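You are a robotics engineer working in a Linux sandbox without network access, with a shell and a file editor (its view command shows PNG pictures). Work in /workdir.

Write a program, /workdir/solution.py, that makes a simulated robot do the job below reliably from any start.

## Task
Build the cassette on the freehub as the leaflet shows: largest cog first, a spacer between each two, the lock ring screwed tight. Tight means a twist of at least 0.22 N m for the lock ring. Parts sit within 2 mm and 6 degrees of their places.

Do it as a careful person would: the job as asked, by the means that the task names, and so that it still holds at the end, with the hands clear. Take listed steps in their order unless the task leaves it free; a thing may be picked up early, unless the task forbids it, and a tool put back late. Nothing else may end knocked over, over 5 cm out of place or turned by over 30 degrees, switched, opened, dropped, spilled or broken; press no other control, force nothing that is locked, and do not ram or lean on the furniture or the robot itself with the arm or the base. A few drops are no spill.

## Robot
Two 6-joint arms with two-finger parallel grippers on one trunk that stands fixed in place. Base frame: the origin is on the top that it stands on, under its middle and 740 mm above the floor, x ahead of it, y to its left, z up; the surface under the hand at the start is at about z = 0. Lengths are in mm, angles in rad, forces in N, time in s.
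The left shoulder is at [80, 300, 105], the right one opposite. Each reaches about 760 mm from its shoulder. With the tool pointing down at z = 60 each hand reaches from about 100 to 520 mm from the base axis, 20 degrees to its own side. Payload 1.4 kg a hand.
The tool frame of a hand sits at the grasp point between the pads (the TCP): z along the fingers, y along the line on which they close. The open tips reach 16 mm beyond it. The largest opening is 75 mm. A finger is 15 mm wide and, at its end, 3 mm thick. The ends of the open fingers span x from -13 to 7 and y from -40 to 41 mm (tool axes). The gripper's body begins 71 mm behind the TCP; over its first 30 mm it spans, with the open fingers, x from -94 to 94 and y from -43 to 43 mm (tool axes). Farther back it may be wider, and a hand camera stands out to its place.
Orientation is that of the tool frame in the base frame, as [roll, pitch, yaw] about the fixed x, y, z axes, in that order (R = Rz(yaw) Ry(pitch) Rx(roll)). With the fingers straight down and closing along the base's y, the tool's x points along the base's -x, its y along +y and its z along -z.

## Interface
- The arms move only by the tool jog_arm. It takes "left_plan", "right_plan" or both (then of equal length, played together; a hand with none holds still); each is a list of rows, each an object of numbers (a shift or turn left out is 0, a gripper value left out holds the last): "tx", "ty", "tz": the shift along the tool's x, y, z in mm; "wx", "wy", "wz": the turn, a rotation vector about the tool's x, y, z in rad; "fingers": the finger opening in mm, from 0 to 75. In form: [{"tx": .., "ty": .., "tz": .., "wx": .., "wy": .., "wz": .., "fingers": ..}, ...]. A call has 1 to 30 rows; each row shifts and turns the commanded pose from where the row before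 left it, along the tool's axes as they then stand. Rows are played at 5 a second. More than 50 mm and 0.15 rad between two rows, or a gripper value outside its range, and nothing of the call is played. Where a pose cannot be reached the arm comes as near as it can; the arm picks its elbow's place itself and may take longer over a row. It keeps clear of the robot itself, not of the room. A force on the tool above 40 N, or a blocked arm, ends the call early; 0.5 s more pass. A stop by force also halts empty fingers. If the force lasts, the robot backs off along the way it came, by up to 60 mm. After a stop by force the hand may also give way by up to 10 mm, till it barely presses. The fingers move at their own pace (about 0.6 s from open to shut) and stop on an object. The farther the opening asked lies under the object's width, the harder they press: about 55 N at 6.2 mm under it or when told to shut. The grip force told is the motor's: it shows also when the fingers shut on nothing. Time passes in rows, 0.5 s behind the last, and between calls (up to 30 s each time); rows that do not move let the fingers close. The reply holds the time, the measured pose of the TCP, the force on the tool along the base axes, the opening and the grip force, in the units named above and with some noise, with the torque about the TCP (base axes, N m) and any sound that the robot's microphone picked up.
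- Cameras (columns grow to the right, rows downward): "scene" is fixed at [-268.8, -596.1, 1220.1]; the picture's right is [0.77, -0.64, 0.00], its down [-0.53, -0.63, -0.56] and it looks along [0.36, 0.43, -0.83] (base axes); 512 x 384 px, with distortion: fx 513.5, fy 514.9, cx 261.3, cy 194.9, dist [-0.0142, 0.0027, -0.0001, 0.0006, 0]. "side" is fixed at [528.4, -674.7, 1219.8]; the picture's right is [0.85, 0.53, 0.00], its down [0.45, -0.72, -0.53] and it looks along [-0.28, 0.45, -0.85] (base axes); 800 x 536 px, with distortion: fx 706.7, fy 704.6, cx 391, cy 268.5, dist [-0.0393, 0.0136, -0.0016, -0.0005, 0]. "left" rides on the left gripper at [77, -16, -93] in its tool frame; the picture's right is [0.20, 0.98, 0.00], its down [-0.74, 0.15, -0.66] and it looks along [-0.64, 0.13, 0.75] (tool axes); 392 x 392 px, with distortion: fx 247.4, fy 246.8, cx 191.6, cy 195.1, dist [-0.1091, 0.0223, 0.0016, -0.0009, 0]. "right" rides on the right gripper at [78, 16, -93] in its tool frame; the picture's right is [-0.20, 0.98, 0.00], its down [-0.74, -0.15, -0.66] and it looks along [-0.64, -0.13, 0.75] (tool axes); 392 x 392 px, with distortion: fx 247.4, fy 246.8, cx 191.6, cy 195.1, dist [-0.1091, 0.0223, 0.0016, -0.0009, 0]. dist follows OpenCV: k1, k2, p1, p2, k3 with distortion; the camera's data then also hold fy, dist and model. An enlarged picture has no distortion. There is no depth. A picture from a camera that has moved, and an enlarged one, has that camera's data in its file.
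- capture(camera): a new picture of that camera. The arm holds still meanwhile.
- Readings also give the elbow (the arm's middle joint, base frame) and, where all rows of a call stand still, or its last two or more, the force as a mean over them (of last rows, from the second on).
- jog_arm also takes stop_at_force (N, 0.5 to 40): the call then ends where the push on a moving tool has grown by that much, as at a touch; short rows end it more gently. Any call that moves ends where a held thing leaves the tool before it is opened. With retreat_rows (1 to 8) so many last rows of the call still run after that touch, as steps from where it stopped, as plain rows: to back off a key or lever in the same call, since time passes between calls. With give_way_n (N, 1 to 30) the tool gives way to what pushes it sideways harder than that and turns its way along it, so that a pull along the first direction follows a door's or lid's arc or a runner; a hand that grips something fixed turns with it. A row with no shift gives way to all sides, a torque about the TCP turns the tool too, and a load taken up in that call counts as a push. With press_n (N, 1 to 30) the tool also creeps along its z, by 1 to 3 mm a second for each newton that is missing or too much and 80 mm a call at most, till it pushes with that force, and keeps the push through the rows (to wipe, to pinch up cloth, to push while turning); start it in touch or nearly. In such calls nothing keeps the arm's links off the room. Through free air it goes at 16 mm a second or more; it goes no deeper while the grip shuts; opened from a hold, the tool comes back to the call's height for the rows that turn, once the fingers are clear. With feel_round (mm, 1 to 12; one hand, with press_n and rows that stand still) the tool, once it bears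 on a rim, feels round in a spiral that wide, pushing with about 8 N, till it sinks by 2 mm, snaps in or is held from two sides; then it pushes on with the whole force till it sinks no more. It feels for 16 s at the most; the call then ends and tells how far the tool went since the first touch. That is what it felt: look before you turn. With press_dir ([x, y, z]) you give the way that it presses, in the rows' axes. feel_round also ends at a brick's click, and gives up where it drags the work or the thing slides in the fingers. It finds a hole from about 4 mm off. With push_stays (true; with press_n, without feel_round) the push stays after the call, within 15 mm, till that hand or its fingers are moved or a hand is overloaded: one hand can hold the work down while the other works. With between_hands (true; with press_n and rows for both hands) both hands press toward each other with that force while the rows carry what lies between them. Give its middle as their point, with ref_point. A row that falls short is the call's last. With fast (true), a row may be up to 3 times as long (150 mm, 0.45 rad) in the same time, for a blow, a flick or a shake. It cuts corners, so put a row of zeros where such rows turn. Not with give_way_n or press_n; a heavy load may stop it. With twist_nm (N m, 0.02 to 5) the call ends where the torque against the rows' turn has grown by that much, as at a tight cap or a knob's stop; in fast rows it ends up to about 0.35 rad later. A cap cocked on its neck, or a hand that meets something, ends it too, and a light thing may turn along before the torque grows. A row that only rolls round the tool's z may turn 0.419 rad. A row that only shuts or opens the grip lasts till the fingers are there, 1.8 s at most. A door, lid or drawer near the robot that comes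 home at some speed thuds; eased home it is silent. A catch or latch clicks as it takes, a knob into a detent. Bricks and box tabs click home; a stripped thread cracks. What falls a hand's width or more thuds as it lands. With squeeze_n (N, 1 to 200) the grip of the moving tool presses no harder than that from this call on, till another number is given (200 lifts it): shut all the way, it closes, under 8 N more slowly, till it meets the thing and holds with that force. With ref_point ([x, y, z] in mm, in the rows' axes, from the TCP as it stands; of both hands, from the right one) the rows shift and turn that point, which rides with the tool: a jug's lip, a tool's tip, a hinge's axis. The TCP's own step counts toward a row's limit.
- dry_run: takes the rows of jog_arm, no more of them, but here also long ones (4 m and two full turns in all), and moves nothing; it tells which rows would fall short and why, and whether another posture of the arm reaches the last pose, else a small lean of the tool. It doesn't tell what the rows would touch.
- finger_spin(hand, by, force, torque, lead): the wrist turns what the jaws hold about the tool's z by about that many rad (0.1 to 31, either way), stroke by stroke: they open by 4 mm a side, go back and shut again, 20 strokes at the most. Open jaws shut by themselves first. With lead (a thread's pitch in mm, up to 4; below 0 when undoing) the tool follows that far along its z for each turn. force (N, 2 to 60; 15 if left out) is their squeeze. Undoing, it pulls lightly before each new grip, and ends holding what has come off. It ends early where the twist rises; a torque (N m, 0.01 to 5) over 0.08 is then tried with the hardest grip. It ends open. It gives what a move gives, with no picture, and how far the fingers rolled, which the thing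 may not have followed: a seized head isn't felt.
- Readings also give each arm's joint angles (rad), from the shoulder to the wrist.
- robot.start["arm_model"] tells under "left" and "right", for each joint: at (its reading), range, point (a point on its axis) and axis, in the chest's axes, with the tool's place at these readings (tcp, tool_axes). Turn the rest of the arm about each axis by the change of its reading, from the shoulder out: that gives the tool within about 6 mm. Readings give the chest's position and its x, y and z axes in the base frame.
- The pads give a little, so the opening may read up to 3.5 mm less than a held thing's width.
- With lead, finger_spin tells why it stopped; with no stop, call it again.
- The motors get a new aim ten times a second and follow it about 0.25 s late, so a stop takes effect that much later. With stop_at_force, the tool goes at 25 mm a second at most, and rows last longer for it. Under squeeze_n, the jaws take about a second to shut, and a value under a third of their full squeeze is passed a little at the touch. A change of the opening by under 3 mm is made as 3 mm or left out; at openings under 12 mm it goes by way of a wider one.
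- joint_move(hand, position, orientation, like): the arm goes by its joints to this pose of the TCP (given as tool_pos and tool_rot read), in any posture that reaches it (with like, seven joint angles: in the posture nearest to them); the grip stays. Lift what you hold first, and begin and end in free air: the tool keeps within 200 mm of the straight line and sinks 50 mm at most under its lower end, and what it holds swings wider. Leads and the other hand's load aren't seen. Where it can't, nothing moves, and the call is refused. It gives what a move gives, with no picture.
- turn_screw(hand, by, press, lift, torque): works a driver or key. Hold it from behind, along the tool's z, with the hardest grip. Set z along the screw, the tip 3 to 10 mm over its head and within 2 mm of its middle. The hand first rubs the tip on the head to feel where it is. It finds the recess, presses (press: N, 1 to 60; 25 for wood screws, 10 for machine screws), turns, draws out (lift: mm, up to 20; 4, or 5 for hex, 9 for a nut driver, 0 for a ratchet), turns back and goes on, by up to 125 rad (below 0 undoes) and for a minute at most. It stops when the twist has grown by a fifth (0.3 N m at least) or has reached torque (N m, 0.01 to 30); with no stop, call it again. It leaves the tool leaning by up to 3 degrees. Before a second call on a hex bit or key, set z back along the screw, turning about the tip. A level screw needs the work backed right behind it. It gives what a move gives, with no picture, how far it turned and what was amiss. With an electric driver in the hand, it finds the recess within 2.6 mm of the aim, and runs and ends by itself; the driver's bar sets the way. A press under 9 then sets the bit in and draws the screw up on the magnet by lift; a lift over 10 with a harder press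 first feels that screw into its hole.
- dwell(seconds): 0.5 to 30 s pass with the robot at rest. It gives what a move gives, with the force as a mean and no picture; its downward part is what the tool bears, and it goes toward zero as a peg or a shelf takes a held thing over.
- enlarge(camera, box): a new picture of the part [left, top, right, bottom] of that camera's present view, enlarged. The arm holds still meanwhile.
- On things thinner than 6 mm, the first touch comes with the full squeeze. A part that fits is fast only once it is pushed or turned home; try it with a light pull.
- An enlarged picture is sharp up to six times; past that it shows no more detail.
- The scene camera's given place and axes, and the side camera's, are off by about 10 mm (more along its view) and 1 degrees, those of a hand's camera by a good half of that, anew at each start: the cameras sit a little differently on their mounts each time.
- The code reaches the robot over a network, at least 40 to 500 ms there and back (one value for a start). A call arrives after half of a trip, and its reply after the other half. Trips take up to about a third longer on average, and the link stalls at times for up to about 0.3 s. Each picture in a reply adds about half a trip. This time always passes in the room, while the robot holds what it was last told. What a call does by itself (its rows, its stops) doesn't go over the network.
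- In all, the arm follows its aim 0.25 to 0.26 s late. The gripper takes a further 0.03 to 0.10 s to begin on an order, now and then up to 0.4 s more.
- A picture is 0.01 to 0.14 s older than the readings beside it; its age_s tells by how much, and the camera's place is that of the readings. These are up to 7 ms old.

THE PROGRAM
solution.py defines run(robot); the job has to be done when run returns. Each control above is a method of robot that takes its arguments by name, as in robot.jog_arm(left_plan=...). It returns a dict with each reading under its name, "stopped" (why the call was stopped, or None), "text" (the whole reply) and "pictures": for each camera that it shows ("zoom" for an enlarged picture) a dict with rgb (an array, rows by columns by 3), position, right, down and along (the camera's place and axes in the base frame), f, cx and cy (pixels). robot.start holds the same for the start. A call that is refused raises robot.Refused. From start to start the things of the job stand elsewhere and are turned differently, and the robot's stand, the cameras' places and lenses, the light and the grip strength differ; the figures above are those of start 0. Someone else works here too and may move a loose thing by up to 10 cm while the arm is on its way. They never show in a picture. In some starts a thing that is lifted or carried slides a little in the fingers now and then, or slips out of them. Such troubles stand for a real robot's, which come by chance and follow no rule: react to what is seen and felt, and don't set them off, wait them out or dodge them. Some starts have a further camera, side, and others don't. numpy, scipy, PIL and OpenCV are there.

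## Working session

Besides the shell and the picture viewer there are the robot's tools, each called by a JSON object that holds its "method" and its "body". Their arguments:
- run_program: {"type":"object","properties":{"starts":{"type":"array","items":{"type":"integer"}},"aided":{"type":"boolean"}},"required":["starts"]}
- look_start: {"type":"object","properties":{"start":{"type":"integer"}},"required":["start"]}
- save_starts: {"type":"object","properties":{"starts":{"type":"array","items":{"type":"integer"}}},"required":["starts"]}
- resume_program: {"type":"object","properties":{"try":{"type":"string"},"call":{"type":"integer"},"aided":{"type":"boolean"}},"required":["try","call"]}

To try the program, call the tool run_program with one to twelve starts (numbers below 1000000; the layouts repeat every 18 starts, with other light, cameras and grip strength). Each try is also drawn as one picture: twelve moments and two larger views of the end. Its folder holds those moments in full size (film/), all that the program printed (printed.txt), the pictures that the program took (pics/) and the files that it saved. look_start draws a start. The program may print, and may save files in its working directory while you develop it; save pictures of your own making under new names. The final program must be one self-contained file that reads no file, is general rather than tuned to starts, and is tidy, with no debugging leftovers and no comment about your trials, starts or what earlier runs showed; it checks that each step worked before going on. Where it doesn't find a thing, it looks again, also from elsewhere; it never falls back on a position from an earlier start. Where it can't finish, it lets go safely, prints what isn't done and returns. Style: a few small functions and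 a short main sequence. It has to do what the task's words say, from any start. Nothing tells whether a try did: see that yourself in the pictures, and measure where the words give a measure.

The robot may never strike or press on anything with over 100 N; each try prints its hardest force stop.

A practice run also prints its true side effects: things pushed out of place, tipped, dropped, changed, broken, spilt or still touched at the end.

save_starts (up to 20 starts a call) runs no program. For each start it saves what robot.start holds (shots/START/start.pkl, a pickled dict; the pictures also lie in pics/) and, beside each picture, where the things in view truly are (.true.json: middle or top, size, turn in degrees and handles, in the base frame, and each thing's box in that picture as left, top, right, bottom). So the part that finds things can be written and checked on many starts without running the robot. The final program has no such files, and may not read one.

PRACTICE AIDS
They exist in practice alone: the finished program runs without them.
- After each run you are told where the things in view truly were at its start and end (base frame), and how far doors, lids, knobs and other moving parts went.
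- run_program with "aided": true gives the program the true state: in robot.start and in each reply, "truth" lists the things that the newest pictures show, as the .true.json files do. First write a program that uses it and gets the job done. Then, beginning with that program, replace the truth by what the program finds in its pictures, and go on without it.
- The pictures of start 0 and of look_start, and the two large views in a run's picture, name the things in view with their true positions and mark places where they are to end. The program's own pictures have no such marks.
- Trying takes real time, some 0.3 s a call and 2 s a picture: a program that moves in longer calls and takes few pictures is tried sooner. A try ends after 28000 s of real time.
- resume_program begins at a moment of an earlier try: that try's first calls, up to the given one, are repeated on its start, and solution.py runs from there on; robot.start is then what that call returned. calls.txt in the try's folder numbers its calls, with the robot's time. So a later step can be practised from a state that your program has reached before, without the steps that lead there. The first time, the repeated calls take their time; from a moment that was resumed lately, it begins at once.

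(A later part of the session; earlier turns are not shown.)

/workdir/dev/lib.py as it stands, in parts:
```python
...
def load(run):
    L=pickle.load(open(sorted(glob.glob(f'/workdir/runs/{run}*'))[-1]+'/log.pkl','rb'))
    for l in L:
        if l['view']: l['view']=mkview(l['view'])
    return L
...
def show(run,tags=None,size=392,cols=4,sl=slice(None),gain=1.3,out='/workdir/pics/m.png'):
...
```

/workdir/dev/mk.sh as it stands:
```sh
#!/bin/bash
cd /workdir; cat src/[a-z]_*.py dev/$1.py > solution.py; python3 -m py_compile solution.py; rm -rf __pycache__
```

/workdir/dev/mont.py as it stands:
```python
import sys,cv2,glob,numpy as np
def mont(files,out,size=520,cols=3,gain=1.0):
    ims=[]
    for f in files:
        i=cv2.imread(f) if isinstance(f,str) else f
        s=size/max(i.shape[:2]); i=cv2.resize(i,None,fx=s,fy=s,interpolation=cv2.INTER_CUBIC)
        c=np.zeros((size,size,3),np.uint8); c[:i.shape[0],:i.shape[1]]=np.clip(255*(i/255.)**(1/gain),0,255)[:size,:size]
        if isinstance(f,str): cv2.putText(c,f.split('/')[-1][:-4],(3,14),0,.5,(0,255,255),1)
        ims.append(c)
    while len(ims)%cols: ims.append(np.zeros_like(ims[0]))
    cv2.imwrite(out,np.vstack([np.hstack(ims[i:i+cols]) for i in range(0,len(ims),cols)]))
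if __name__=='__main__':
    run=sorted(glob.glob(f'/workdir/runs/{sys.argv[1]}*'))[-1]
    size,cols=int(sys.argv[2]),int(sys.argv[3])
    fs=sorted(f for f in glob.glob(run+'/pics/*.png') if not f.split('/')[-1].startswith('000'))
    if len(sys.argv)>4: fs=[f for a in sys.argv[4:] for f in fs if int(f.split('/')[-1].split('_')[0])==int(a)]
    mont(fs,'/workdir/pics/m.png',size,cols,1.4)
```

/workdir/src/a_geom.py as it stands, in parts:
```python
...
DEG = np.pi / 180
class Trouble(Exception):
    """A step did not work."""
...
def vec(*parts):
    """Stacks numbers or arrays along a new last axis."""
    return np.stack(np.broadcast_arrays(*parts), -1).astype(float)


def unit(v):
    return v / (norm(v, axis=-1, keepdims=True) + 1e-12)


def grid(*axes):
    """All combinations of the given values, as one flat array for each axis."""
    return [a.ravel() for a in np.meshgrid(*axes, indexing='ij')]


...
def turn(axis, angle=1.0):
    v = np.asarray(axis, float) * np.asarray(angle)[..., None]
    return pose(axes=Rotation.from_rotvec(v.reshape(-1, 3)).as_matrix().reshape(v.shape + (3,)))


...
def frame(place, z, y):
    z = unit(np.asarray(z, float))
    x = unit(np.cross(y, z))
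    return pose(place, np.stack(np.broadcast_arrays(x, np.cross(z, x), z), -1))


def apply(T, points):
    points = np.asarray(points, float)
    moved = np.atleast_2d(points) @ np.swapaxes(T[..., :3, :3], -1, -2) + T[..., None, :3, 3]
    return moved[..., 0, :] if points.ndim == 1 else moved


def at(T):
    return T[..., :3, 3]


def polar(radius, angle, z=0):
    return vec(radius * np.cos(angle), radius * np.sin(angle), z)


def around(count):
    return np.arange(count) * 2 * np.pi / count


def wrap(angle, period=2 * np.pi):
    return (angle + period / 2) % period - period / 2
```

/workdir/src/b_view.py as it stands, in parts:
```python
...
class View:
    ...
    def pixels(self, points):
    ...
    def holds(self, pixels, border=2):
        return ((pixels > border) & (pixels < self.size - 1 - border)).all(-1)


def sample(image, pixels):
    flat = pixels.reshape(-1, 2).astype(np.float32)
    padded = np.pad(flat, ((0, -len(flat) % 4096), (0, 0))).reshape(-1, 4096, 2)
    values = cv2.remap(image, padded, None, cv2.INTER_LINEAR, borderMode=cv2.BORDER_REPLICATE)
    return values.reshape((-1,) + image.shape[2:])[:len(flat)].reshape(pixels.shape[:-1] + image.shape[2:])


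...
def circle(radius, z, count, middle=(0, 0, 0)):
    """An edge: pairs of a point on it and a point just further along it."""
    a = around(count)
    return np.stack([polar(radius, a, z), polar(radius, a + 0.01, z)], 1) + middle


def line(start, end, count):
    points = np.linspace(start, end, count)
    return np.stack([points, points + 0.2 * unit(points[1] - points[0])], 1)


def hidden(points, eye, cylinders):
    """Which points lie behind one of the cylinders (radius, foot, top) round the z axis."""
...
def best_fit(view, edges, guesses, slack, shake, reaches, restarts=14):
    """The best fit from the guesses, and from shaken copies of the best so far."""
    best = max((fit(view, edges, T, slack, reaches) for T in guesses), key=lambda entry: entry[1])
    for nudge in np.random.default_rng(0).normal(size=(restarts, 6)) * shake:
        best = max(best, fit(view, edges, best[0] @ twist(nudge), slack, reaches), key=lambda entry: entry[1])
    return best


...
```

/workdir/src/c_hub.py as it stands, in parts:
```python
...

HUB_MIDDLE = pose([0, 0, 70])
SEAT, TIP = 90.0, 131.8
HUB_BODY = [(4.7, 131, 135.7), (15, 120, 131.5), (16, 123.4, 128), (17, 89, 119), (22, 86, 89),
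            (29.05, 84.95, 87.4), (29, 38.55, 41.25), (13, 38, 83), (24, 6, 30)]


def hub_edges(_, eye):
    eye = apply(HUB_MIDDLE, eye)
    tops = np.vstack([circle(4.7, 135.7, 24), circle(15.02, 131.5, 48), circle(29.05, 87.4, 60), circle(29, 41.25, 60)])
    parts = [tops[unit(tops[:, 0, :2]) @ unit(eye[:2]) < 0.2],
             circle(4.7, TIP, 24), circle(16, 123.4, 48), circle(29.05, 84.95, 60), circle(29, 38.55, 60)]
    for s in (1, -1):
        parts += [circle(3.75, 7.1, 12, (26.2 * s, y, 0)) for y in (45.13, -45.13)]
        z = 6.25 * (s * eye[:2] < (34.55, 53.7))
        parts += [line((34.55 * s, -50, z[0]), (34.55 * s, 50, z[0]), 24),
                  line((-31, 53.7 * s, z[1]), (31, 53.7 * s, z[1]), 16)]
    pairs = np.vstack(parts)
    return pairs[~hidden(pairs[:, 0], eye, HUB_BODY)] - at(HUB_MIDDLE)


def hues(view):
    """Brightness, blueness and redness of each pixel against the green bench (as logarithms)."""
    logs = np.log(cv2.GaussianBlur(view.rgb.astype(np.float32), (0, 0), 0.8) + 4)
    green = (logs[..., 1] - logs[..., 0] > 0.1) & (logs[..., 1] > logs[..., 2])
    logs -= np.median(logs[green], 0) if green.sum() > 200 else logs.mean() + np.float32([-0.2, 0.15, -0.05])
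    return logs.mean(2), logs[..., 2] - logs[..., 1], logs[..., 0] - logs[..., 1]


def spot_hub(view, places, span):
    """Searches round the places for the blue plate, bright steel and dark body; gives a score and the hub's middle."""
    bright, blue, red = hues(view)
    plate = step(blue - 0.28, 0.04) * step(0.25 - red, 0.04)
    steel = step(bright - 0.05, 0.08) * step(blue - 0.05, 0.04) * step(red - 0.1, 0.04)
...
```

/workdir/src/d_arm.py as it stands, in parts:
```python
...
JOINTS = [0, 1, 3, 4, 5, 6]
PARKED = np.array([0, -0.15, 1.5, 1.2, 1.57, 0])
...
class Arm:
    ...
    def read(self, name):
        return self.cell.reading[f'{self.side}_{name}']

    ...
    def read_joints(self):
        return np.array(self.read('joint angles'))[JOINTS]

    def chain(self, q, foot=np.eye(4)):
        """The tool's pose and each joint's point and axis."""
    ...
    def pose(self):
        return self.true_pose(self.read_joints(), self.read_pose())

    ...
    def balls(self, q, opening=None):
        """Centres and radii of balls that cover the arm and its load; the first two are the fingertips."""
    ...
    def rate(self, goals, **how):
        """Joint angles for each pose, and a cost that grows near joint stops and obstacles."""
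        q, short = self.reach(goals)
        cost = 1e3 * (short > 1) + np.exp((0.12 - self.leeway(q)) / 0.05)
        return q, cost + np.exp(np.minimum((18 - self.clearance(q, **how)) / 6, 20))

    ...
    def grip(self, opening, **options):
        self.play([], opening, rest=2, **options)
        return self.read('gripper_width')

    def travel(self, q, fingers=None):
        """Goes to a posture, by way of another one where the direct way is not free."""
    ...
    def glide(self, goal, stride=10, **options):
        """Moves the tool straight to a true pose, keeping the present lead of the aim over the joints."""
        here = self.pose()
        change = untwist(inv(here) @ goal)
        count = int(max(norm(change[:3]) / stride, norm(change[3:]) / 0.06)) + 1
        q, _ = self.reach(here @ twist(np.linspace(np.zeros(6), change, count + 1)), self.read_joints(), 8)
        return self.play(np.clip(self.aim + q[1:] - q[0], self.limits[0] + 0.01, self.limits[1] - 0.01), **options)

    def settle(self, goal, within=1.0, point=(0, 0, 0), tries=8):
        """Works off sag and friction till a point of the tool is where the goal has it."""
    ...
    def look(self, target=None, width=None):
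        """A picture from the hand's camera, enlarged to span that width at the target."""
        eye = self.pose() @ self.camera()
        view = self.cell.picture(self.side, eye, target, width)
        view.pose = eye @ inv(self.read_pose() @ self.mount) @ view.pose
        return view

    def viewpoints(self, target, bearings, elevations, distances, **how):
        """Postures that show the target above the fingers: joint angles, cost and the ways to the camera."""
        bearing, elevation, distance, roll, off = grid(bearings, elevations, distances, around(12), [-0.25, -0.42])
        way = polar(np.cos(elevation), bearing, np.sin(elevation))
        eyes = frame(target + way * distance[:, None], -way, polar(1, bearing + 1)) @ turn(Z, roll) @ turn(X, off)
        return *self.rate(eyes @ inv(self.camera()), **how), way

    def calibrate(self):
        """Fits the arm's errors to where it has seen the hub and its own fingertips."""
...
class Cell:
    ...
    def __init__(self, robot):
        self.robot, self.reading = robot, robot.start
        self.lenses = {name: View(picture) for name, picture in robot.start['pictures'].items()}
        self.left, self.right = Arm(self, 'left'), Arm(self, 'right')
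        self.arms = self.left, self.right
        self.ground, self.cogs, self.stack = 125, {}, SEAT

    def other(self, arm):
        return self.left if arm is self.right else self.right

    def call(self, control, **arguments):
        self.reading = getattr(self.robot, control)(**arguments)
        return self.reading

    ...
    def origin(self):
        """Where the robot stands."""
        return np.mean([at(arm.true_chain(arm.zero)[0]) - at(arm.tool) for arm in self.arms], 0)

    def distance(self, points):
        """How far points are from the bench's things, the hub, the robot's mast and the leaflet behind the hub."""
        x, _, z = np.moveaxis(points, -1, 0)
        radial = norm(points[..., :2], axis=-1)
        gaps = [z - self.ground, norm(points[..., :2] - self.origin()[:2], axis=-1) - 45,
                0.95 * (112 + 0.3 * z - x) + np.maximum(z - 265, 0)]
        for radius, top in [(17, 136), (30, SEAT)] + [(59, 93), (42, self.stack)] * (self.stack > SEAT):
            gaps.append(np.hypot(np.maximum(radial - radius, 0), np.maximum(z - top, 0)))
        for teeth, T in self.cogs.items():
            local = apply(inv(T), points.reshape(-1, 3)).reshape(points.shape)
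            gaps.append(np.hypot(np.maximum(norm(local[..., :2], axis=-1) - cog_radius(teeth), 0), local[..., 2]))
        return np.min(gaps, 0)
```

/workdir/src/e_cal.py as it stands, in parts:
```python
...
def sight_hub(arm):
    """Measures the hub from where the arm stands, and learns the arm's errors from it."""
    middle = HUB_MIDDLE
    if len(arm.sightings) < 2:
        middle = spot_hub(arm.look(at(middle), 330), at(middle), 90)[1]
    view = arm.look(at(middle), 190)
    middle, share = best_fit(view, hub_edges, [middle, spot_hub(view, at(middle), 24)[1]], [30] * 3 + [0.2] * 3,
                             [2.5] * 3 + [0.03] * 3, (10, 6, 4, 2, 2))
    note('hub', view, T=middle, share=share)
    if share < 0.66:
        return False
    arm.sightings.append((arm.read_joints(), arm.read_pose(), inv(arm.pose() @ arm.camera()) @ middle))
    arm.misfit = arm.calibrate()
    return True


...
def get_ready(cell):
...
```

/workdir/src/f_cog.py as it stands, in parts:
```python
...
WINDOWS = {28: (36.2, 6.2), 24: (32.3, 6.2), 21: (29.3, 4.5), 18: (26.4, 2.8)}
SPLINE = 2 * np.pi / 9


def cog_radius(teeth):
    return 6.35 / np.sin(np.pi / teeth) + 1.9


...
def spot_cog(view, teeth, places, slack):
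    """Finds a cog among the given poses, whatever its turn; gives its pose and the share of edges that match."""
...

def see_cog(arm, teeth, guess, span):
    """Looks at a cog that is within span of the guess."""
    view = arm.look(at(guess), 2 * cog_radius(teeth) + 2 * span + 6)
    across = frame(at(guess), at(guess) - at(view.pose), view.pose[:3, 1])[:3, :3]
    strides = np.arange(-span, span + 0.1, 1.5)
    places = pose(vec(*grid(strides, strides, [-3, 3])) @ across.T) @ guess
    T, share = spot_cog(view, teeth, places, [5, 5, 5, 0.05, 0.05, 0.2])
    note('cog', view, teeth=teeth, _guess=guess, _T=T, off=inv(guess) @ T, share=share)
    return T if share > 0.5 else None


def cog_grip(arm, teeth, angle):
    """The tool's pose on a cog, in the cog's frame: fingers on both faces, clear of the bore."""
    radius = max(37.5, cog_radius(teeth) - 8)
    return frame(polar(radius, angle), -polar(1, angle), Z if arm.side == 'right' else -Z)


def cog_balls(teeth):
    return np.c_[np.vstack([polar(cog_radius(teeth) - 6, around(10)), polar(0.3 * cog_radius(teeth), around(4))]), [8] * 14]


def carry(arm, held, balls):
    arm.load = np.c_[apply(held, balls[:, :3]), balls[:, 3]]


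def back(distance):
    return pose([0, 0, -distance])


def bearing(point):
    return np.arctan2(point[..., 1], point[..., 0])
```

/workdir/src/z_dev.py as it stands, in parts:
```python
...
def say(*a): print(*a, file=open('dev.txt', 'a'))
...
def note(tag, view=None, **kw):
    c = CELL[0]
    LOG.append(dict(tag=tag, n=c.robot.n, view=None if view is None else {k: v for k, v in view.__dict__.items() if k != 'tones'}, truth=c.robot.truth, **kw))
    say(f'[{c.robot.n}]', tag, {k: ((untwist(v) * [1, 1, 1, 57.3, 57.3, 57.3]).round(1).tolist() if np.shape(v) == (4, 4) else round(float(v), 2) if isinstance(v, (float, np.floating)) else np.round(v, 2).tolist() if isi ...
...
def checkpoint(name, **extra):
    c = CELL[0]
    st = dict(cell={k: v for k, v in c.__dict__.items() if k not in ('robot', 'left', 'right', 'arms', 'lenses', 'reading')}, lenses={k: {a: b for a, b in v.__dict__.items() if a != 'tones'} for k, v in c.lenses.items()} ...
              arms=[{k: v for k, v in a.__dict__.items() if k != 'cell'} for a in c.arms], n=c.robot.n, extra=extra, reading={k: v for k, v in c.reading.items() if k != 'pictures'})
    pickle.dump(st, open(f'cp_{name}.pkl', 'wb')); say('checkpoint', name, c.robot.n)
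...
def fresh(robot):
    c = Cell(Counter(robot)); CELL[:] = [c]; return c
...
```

View /workdir/pics/m.png

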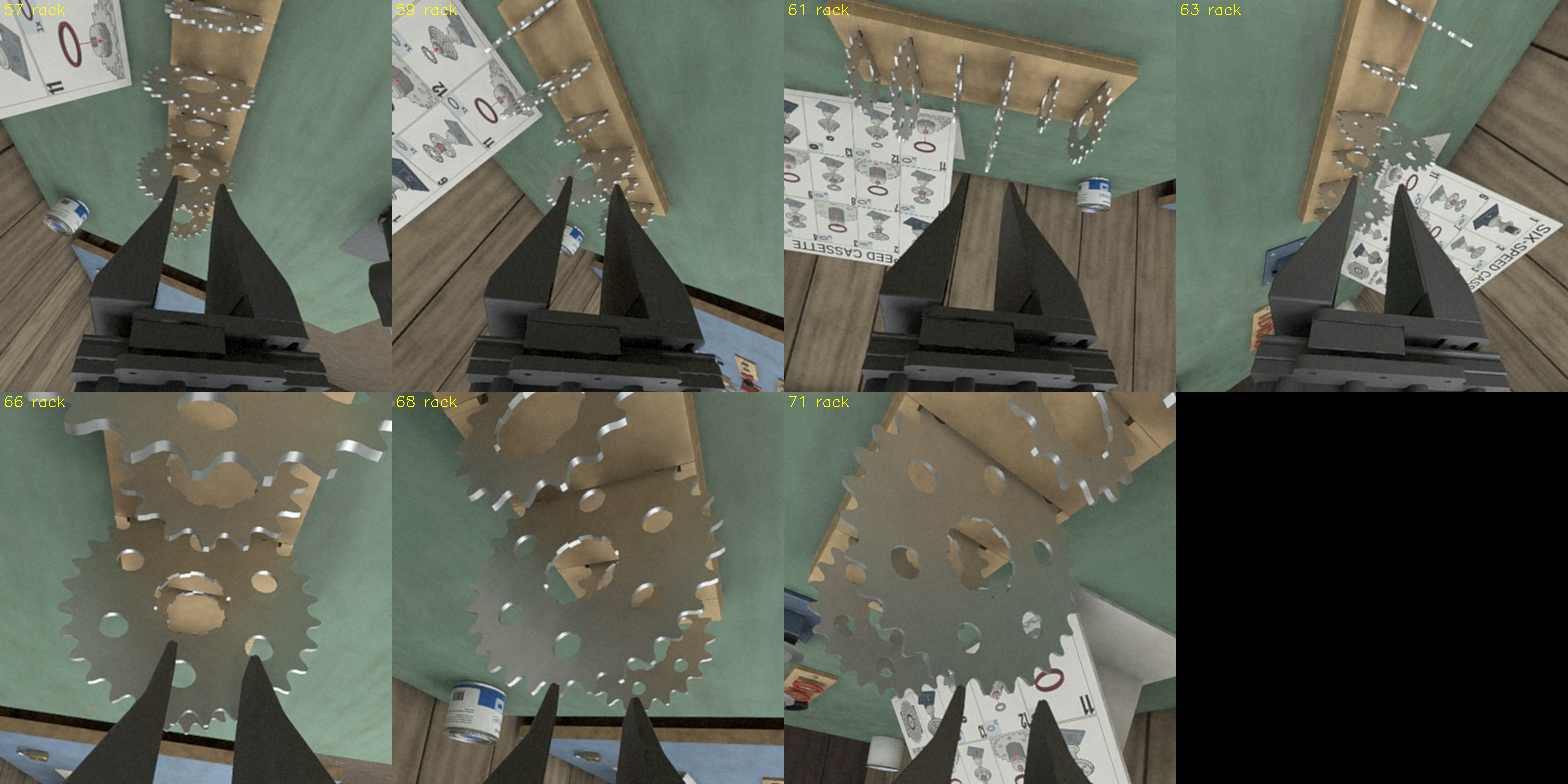

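```bash
cd /workdir
python3 - <<'EOF'
import re
p='/workdir/src/c_hub.py'; s=open(p).read()
a=s.index('HUB_MIDDLE ='); b=s.index('def hues')
s=s[:a]+'''HUB_MIDDLE = pose([0, 0, 70])
SEAT, TIP = 92.0, 130.8
SPLINE = 2 * np.pi / 9
HUB_BODY = [(4.65, 130, 134.6), (14.75, 120, 130.4), (15.75, 122.4, 127), (16.8, 89, 118), (21.6, 86, 89),
            (28.6, 84.6, 87), (28.55, 38.9, 41.55), (13, 38, 83), (23.5, 7, 30)]


def hub_edges(_, eye):
    eye = apply(HUB_MIDDLE, eye)
    tops = np.vstack([circle(4.65, 134.6, 24), circle(14.8, 130.4, 48), circle(28.6, 87, 60), circle(28.55, 41.55, 60)])
    parts = [tops[unit(tops[:, 0, :2]) @ unit(eye[:2]) < 0.2],
             circle(4.65, TIP, 24), circle(15.75, 122.4, 48), circle(28.6, 84.6, 60), circle(28.55, 38.9, 60)]
    for s in (1, -1):
        parts += [circle(3.7, 7.9, 12, (25.8 * s, y, 0)) for y in (44.45, -44.45)]
        z = 0.9 + 6.15 * (s * eye[:2] < (34.05, 52.9))
        parts += [line((34.05 * s, -49, z[0]), (34.05 * s, 49, z[0]), 24),
                  line((-30, 52.9 * s, z[1]), (30, 52.9 * s, z[1]), 16)]
    pairs = np.vstack(parts)
    return pairs[~hidden(pairs[:, 0], eye, HUB_BODY)] - at(HUB_MIDDLE)


def rib_wave(view, middle):
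    """The ninefold ripple of the ribs' feet on the seat, as a complex number whose angle gives their turn."""
    hub = middle @ inv(HUB_MIDDLE)
    offsets, weight = np.linspace(-65, 65, 121) * DEG, np.hanning(121)
    angle = bearing(apply(inv(hub), at(view.pose))) + offsets
    tones = sample(view.tones, view.pixels(apply(hub, polar(np.linspace(14.8, 18.8, 9), angle[:, None], SEAT)))).mean(2)
    ripple = tones.mean(1) - np.polyval(np.polyfit(offsets, tones.mean(1), 2, w=weight ** 0.5), offsets)
    return -np.average(ripple * np.exp(9j * angle), weights=weight)


'''+s[b:]
s=s.replace("> 123]","> 122]")
open(p,'w').write(s)
p='/workdir/src/a_geom.py'; s=open(p).read()
s=s.replace('''def around(count):''','''def bearing(point):
    return np.arctan2(point[..., 1], point[..., 0])


def back(distance):
    return pose([0, 0, -distance])


def around(count):''')
open(p,'w').write(s)
p='/workdir/src/f_cog.py'; s=open(p).read()
s=s.replace("SPLINE = 2 * np.pi / 9\n",""); s=s[:s.index('def back(')]
open(p,'w').write(s)
p='/workdir/src/e_cal.py'; s=open(p).read()
s=s.replace("    arm.misfit = arm.calibrate()\n","    arm.cell.ribs += rib_wave(view, middle)\n    arm.misfit = arm.calibrate()\n")
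open(p,'w').write(s)
p='/workdir/src/d_arm.py'; s=open(p).read()
s=s.replace("self.ground, self.cogs, self.stack = 125, {}, SEAT","self.ground, self.rack, self.stack, self.ribs = 125, 125, SEAT, 0j")
a=s.index('        x, _, z = np.moveaxis(points'); 
s=s[:a]+'''        x, y, z = np.moveaxis(points, -1, 0)
        radial = norm(points[..., :2], axis=-1)
        gaps = [z - self.ground, norm(points[..., :2] - self.origin()[:2], axis=-1) - 45,
                0.95 * (112 + 0.3 * z - x) + np.maximum(z - 265, 0),
                norm(np.maximum(vec(abs(x - 50) - self.rack / 2, abs(y - 270) - 135, z - self.rack), 0), axis=-1)]
        for radius, top in [(17, 136), (30, SEAT)] + [(59, 95), (42, self.stack)] * (self.stack > SEAT):
            gaps.append(np.hypot(np.maximum(radial - radius, 0), np.maximum(z - top, 0)))
        return np.min(gaps, 0)


'''
open(p,'w').write(s)
EOF
cat > src/g_cogjob.py <<'EOF'
# ---------------------------------------------------------------- putting a cog on

def find_standing_cog(cell, teeth):
    """Looks along the rack, first from one end and then from the other."""
    arm, height = cell.left, cog_radius(teeth) + 6
    for side, y in ((-1, 280), (1, 180), (-1, 380), (-1, 180), (1, 280), (1, 380)):
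        target = vec(50, y, height)
        q, cost, way = arm.viewpoints(target, side * np.arange(90, 140, 10) * DEG, np.array([35, 45, 55]) * DEG, [200, 240])
        arm.travel(q[np.argmin(cost - 2 * abs(way[:, 1]))], fingers=30)
        view = arm.look(target, 220)
        places = frame(target + vec(*grid(np.arange(-30, 31, 2), np.arange(-70, 71, 2.5)), 0), -Y, Z)
        places = places[view.holds(view.pixels(at(places)), 30) & (abs(unit(at(places) - at(view.pose))[:, 1]) > 0.35)]
        cog, share = spot_cog(view, teeth, places, [6, 6, 6, 0.05, 0.03, 0.2])
        note('cog', view, teeth=teeth, _T=cog, at=at(cog), share=share, y=y, side=side)
        cog = see_cog(arm, teeth, cog, 3, 0.42) if share > 0.3 else None
        if cog is not None:
            return cog
    return None


def pinch_cog(arm, teeth, cog, grip, lead_in):
    """Slides the open fingers over a cog's rim and shuts them; gives the cog's pose in the hand."""
    arm.settle(grip @ back(lead_in), 1.5)
    arm.glide(grip)
    arm.settle(grip, 1.2)
    held = inv(arm.pose()) @ cog
    width = arm.grip(0)
    note('pinch', arm.look(at(cog), 150), w=width, moved=inv(grip) @ arm.pose())
    if not 0.5 < width < 3.5:
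        raise Trouble(f'the {arm.side} hand did not get hold of the {teeth}T cog')
    return held


def take_from_rack(cell, teeth, cog):
    arm = cell.left
    upright = bearing(cog[2, :2])
    angles = np.arange(-30, 46, 3) * DEG
    grips = cog @ cog_grip(arm, teeth, upright + angles)
    q, cost = arm.rate(grips @ back(45), opening=30, skip=2)
    cost = cost + arm.rate(grips, opening=30, skip=6)[1] + arm.rate(pose(35 * Z) @ grips, skip=2)[1] + angles ** 2
    arm.travel(q[cost.argmin()], fingers=30)
    held = pinch_cog(arm, teeth, cog, grips[cost.argmin()], 45)
    arm.glide(pose(40 * Z) @ arm.pose())
    carry(arm, held, cog_balls(teeth))
    return held


def show_cog(cell, teeth, held):
    """The left hand holds the cog up between the arms, and the right one's camera measures it there."""
    giver, taker = cell.arms
    middle = frame(cell.origin() + [210, 0, 210], [-0.87, 0, -0.5], Y)
    goals = middle @ turn(Z, bearing(middle[2, :2]) + np.array([60, -60]) * DEG - bearing(at(inv(held)))) @ inv(held)
    giver.travel(giver.rate(goals[at(goals)[:, 1].argmax()])[0])
    guess = giver.pose() @ held
    q, cost, way = taker.viewpoints(at(guess), around(18), np.array([10, 25, 40, 55, 70]) * DEG, [150, 190], opening=24)
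    cost = cost - abs(way @ guess[:3, 2])
    for _ in range(3):
        taker.travel(q[cost.argmin()], fingers=24)
        cog = see_cog(taker, teeth, guess, 12)
        if cog is not None:
            return cog
        cost = cost + (way @ way[cost.argmin()] > 0.97)
    raise Trouble(f'the {teeth}T cog is not to be seen in the left hand')


def over_hub(way, tilt, z, beyond=0.0):
    """A part over the axle, held from that way round it, dipping and shifted away from the hand."""
    return turn(Z, way) @ pose(vec(-beyond, 0, z)) @ turn(Y, -tilt)


def way_in(cell, angle):
    """The ways round the hub, near the right arm's best, from which a cog held at this angle fits the ribs."""
    best = 265 * DEG
    return best + wrap(np.angle(cell.ribs) / 9 + angle - best, SPLINE)


def hand_over(cell, teeth, cog):
    giver, taker = cell.arms
    offsets = np.r_[105:150:2, -105:-150:-2] * DEG
    angles = bearing(apply(inv(cog), at(giver.pose()))) + offsets
    grips = cog @ cog_grip(taker, teeth, angles)
    q, cost = taker.rate(grips @ back(40), opening=24)
    cost = cost + taker.rate(grips, opening=24, skip=6)[1] + (5 * (way_in(cell, angles) - 263 * DEG)) ** 2
    note('choice', off=offsets[cost.argmin()] / DEG, cost=cost.min(), way=way_in(cell, angles)[cost.argmin()] / DEG)
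    taker.travel(q[cost.argmin()], fingers=24)
    held = pinch_cog(taker, teeth, cog, grips[cost.argmin()], 40)
    giver.grip(24)
    giver.load = giver.load[:0]
    giver.glide(giver.pose() @ back(50))
    carry(taker, held, cog_balls(teeth))
    return held


def watch_hub(cell):
    """Sets the left camera steeply over the hub, clear of the right hand's way, and trues it on the hub's tip."""
    arm = cell.left
    q, cost, way = arm.viewpoints(TIP * Z, around(12), np.array([66, 74, 82]) * DEG, [150, 180], opening=25, alone=True)
    centres, radii = arm.balls(q, 25)
    room = np.minimum(norm(centres - [0, -40, 150], axis=-1), norm(centres - [-20, -130, 160], axis=-1)) - radii
    arm.travel(q[np.argmin(cost + np.exp((85 - room.min(1)) / 8) - 4 * way[:, 2])], fingers=25)
    view = arm.look(TIP * Z, 60)
    middle, share = best_fit(view, tip_edges, [HUB_MIDDLE], [3, 3, 1] + [0.003] * 3, [1, 1, 1, 0, 0, 0], (16, 10, 6, 3, 2), 6)
    note('tip', view, T=middle, share=share)
    return HUB_MIDDLE @ inv(middle)


def thread_cog(cell, teeth, held):
    """Hooks the cog's bore over the hub's tip, far side first, and lets it slide down the ribs."""
    arm, watcher = cell.right, cell.left
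    fix = watch_hub(cell)

    def tool(tilt, z, beyond=0.0):
        angle = bearing(at(inv(held)))
        return over_hub(way_in(cell, angle), tilt * DEG, z, beyond) @ turn(Z, -angle) @ inv(held)

    def measure(span):
        cog = see_cog(watcher, teeth, inv(fix) @ arm.pose() @ held, span)
        if cog is None:
            raise Trouble(f'the {teeth}T cog is not to be seen in the right hand')
        return inv(arm.pose()) @ fix @ cog

    def report(tag):
        angle = bearing(at(inv(held)))
        note(tag, loc=turn(Z, -way_in(cell, angle)) @ arm.pose() @ held @ turn(Z, angle), way=way_in(cell, angle) / DEG)

    arm.travel(arm.rate(tool(12, 170, -40))[0])
    held = measure(10)
    arm.glide(tool(12, 150))
    arm.settle(tool(12, 144, 3), 1.5, at(held))
    held = measure(3)
    arm.settle(tool(12, 138, 3), 0.8, at(held), 12)
    report('above')
    for stage in ((12, 133, 3), (12, 133, -3), (10, 128, -1), (8, 125)):
        arm.glide(tool(*stage), 3, rest=1)
        report('stage')
    held = measure(3)
    report('seen')
    arm.grip(10)
    arm.load = arm.load[:0]
    arm.glide(arm.pose() @ back(60), 6)
    note('top', watcher.look(110 * Z, 140))
    note('side', arm.look(110 * Z, 140))


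def add_cog(cell, teeth):
    cell.rack = 2 * cog_radius(teeth) + 8
    cog = find_standing_cog(cell, teeth)
    held = take_from_rack(cell, teeth, cog)
    held = hand_over(cell, teeth, show_cog(cell, teeth, held))
    thread_cog(cell, teeth, held)
    cell.stack += 2


EOF
sed -i 's/def see_cog(arm, teeth, guess, span):/def see_cog(arm, teeth, guess, span, enough=0.5):/; s/return T if share > 0.5 else None/return T if share > enough else None/' src/f_cog.py
cat > dev/x6.py <<'EOF'
def experiment(robot):
    c=fresh(robot); L,R=c.arms
    get_ready(c); c.ground=32; say('ribs',np.angle(c.ribs)/9/DEG%40, L.errors[2:6],R.errors[2:6],L.misfit,R.misfit); checkpoint('ready')
    add_cog(c,28); checkpoint('cog28')
    for tgt,el,d,w in((vec(25,-275,17),[60,75],[260],300),(vec(-20,-275,17),[75,85],[150],70),(vec(-20,-275,17),[30],[150],70),(vec(70,-350,17),[75,85],[150],70),(vec(70,-350,17),[30],[150],70),(vec(-20,-205,17),[45],[150],90)):
        q,cost,way=R.viewpoints(tgt,around(12),np.array(el)*DEG,d)
        R.travel(q[cost.argmin()],fingers=75); note('rings',R.look(tgt,w),cost=cost.min())
    R.travel(PARKED)
    for k in range(3):
        q=PARKED+np.random.default_rng(k).normal(size=6)*.15; T=R.chain(q)[0]; j=np.zeros(7); j[JOINTS]=q
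        c.call('joint_move',hand='right',position=at(T).tolist(),orientation=Rotation.from_matrix(T[:3,:3]).as_euler('xyz').tolist(),like=j.tolist())
        say('jm',(R.read_joints()-q)*1e3,c.reading['text'][:200]); R.sent,R.aim=T,q
        R.travel(PARKED); say('back',(R.read_joints()-PARKED)*1e3)
EOF
dev/mk.sh x6
```

```text
(no output)
```

{"method": "run_program", "body": {"starts": [15]}}

```text
start 15: the program ran to its end; ended at 266 s after 134 calls; force stops 0; side effects: none; picture: runs/016_start15/film.png
truly, at the start (base frame, mm): twenty-eight tooth cog middle [340.0, 293.0, 65.0], turned 90.0 degrees; cog spacer middle [273.0, -210.0, 14.0], turned -94.0 degrees; twenty-four tooth cog middle [340.0, 193.0, 57.0], turned 90.0 degrees; cog spacer middle [270.0, -275.0, 17.0], turned -90.0 degrees; twenty-one tooth cog middle [340.0, 393.0, 50.0], turned 90.0 degrees; cog spacer middle [270.0, -350.0, 17.0], turned -90.0 degrees; eighteen tooth cog middle [339.0, 145.0, 44.0], turned 0.0 degrees; cog spacer middle [360.0, -201.0, 17.0], turned -87.0 degrees; sixteen tooth cog middle [339.0, 245.0, 40.0], turned 0.0 degrees; cog spacer middle [357.0, -275.0, 17.0], turned -89.0 degrees; fourteen tooth cog middle [338.0, 345.0, 36.0], turned 0.0 degrees; lock ring middle [366.0, -341.0, 18.0], turned -92.0 degrees; leaflet middle [557.0, 37.0, 133.0], turned -85.0 degrees; enamel mug middle [630.0, -580.0, 40.0], turned -76.0 degrees; small enamel tin middle [630.0, 580.0, 36.0], turned -110.0 degrees
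truly, at the end (base frame, mm): twenty-eight tooth cog middle [290.0, 0.0, 93.0], turned -172.0 degrees; cog spacer middle [273.0, -210.0, 14.0], turned -94.0 degrees; twenty-four tooth cog middle [340.0, 193.0, 57.0], turned 90.0 degrees; cog spacer middle [270.0, -275.0, 17.0], turned -90.0 degrees; twenty-one tooth cog middle [340.0, 393.0, 50.0], turned 90.0 degrees; cog spacer middle [270.0, -350.0, 17.0], turned -90.0 degrees; eighteen tooth cog middle [339.0, 145.0, 44.0], turned 0.0 degrees; cog spacer middle [360.0, -201.0, 17.0], turned -87.0 degrees; sixteen tooth cog middle [339.0, 245.0, 40.0], turned 0.0 degrees; cog spacer middle [357.0, -275.0, 17.0], turned -89.0 degrees; fourteen tooth cog middle [338.0, 345.0, 36.0], turned 0.0 degrees; lock ring middle [366.0, -341.0, 18.0], turned -92.0 degrees; leaflet middle [557.0, 37.0, 133.0], turned -85.0 degrees; enamel mug middle [630.0, -580.0, 40.0], turned -76.0 degrees
```

```bash
cd /workdir; cat runs/016_start15/dev.txt | cut -c1-260; cat runs/016_start15/printed.txt; cd dev; python3 -c "
from lib import *
show('016',tags=['cog','pinch','tip','top','side','rings'],size=392,cols=5,gain=1.3)"
```

```text
[16] find {'T': [17.3, -2.6, 52.0, 0.9, -0.7, 0.9], 'score': 3.44}
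[20] hub {'T': [9.0, -5.9, 70.2, -1.2, 0.9, 2.7], 'share': 0.75}
[24] hub {'T': [-3.5, 0.2, 67.9, -0.1, 1.1, -0.1], 'share': 0.91}
[26] hub {'T': [-2.6, 0.1, 68.5, -0.3, 0.2, -0.9], 'share': 0.79}
[28] hub {'T': [0.9, 0.2, 70.5, 0.1, 0.3, 0.1], 'share': 0.69}
[30] hub {'T': [2.8, 0.3, 69.9, -0.2, -0.3, 0.1], 'share': 0.82}
[32] hub {'T': [-0.9, -0.4, 69.7, 0.2, -0.0, -0.0], 'share': 0.73}
[35] hub {'T': [-0.0, -0.0, 69.5, -0.0, -0.4, 0.0], 'share': 0.83}
[39] hub {'T': [8.4, 0.5, 86.6, 2.3, -4.1, 2.5], 'share': 0.74}
[42] hub {'T': [-1.7, -3.9, 63.5, -2.0, 1.5, -1.0], 'share': 0.89}
[44] hub {'T': [-1.1, -0.1, 66.3, -0.5, -0.1, 0.2], 'share': 0.86}
[46] hub {'T': [-0.1, -1.2, 69.3, 0.0, -0.1, -0.2], 'share': 0.85}
[48] hub {'T': [1.7, -0.1, 70.4, -0.1, -0.4, -0.3], 'share': 0.83}
[51] hub {'T': [0.6, -0.2, 71.6, 0.3, -0.3, -0.1], 'share': 0.82}
[53] hub {'T': [1.6, -1.1, 70.0, 0.2, 0.3, -0.4], 'share': 0.89}
ribs 29.976503321902456 [-2.11  0.01 -0.01  0.  ] [-4.04 -0.01 -0.01 -0.01] [1.15 1.4  2.06 1.32 1.43 0.89 1.21] [3.68 1.64 1.75 1.03 1.35 0.78 2.07]
checkpoint ready 54
[56] cog {'teeth': 28, 'at': [48.58, 291.26, 66.5], 'share': 0.67, 'y': 280, 'side': -1}
[57] cog {'teeth': 28, 'off': [0.2, -0.1, -0.2, -0.0, -0.0, -0.0], 'share': 0.72}
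[70] pinch {'w': 1.6, 'moved': [-0.7, 0.4, -1.0, -0.1, -0.3, -0.1]}
[75] cog {'teeth': 28, 'off': [-1.5, 2.0, -0.6, 0.2, -0.5, -0.2], 'share': 0.82}
[75] choice {'off': -123.0, 'cost': 0.18, 'way': 263.49}
[80] pinch {'w': 1.6, 'moved': [0.9, -0.4, 0.6, -0.1, -0.2, -0.2]}
[85] tip {'T': [0.6, -0.1, 69.5, 0.0, 0.0, -0.0], 'share': 0.7}
[87] cog {'teeth': 28, 'off': [0.2, -0.4, 0.4, -0.6, -0.5, 0.4], 'share': 0.51}
[93] cog {'teeth': 28, 'off': [1.1, 0.4, 0.0, -0.1, -0.3, 0.1], 'share': 0.88}
[105] above {'loc': [-3.1, 0.2, 139.3, 0.1, -11.8, -0.1], 'way': 263.81}
[106] stage {'loc': [-2.4, -0.3, 134.1, -0.2, -12.1, -0.1], 'way': 263.81}
[107] stage {'loc': [0.7, 0.1, 131.9, 0.2, -12.0, 0.1], 'way': 263.81}
[108] stage {'loc': [0.8, 0.2, 129.6, 1.0, -10.4, -0.0], 'way': 263.81}
[109] stage {'loc': [1.2, -0.6, 124.9, 0.1, -7.8, 0.1], 'way': 263.81}
[110] cog {'teeth': 28, 'off': [-0.3, -0.5, 1.4, -0.0, 0.1, -0.1], 'share': 0.86}
[110] seen {'loc': [0.4, -0.5, 126.2, 0.2, -7.8, 0.0], 'way': 263.69}
[113] top {}
[114] side {}
checkpoint cog28 114
[116] rings {'cost': 0.0}
[118] rings {'cost': 0.09}
[120] rings {'cost': 0.13}
[122] rings {'cost': 0.09}
[125] rings {'cost': 0.13}
[127] rings {'cost': 0.07}
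jm [ -4.86  12.82 -15.06  13.26   9.35   8.76] clock: 258.2
left_tool_pos: [298.9, 64.8, 182.6]
left_tool_rot: [3.087, -0.569, -1.731]
left_contact_force: [-0.6, 0.0, 0.3]
left_wrist_torque: [-0.02, -0.02, -0.01]
left_gripper_width: 23.6
left_gras
back [ 5. -2.  1. 15. -6.  7.]
jm [ -7.84  -8.24 -11.57   9.47 -14.8   -7.96] clock: 260.6
left_tool_pos: [298.9, 64.8, 182.5]
left_tool_rot: [3.085, -0.569, -1.729]
left_contact_force: [-0.9, 0.6, 0.3]
left_wrist_torque: [-0.01, 0.0, -0.01]
left_gripper_width: 23.6
left_grasp_
back [ 3. 12.  8. -8.  8.  5.]
jm [-2.36 12.41  3.96 21.22 -5.96 -7.62] clock: 263.3
left_tool_pos: [298.7, 65.0, 182.3]
left_tool_rot: [3.085, -0.569, -1.729]
left_contact_force: [0.0, 0.1, 0.4]
left_wrist_torque: [-0.01, -0.04, -0.05]
left_gripper_width: 23.6
left_grasp
back [ -3. -12.  -3. -11.   1.  -2.]
```

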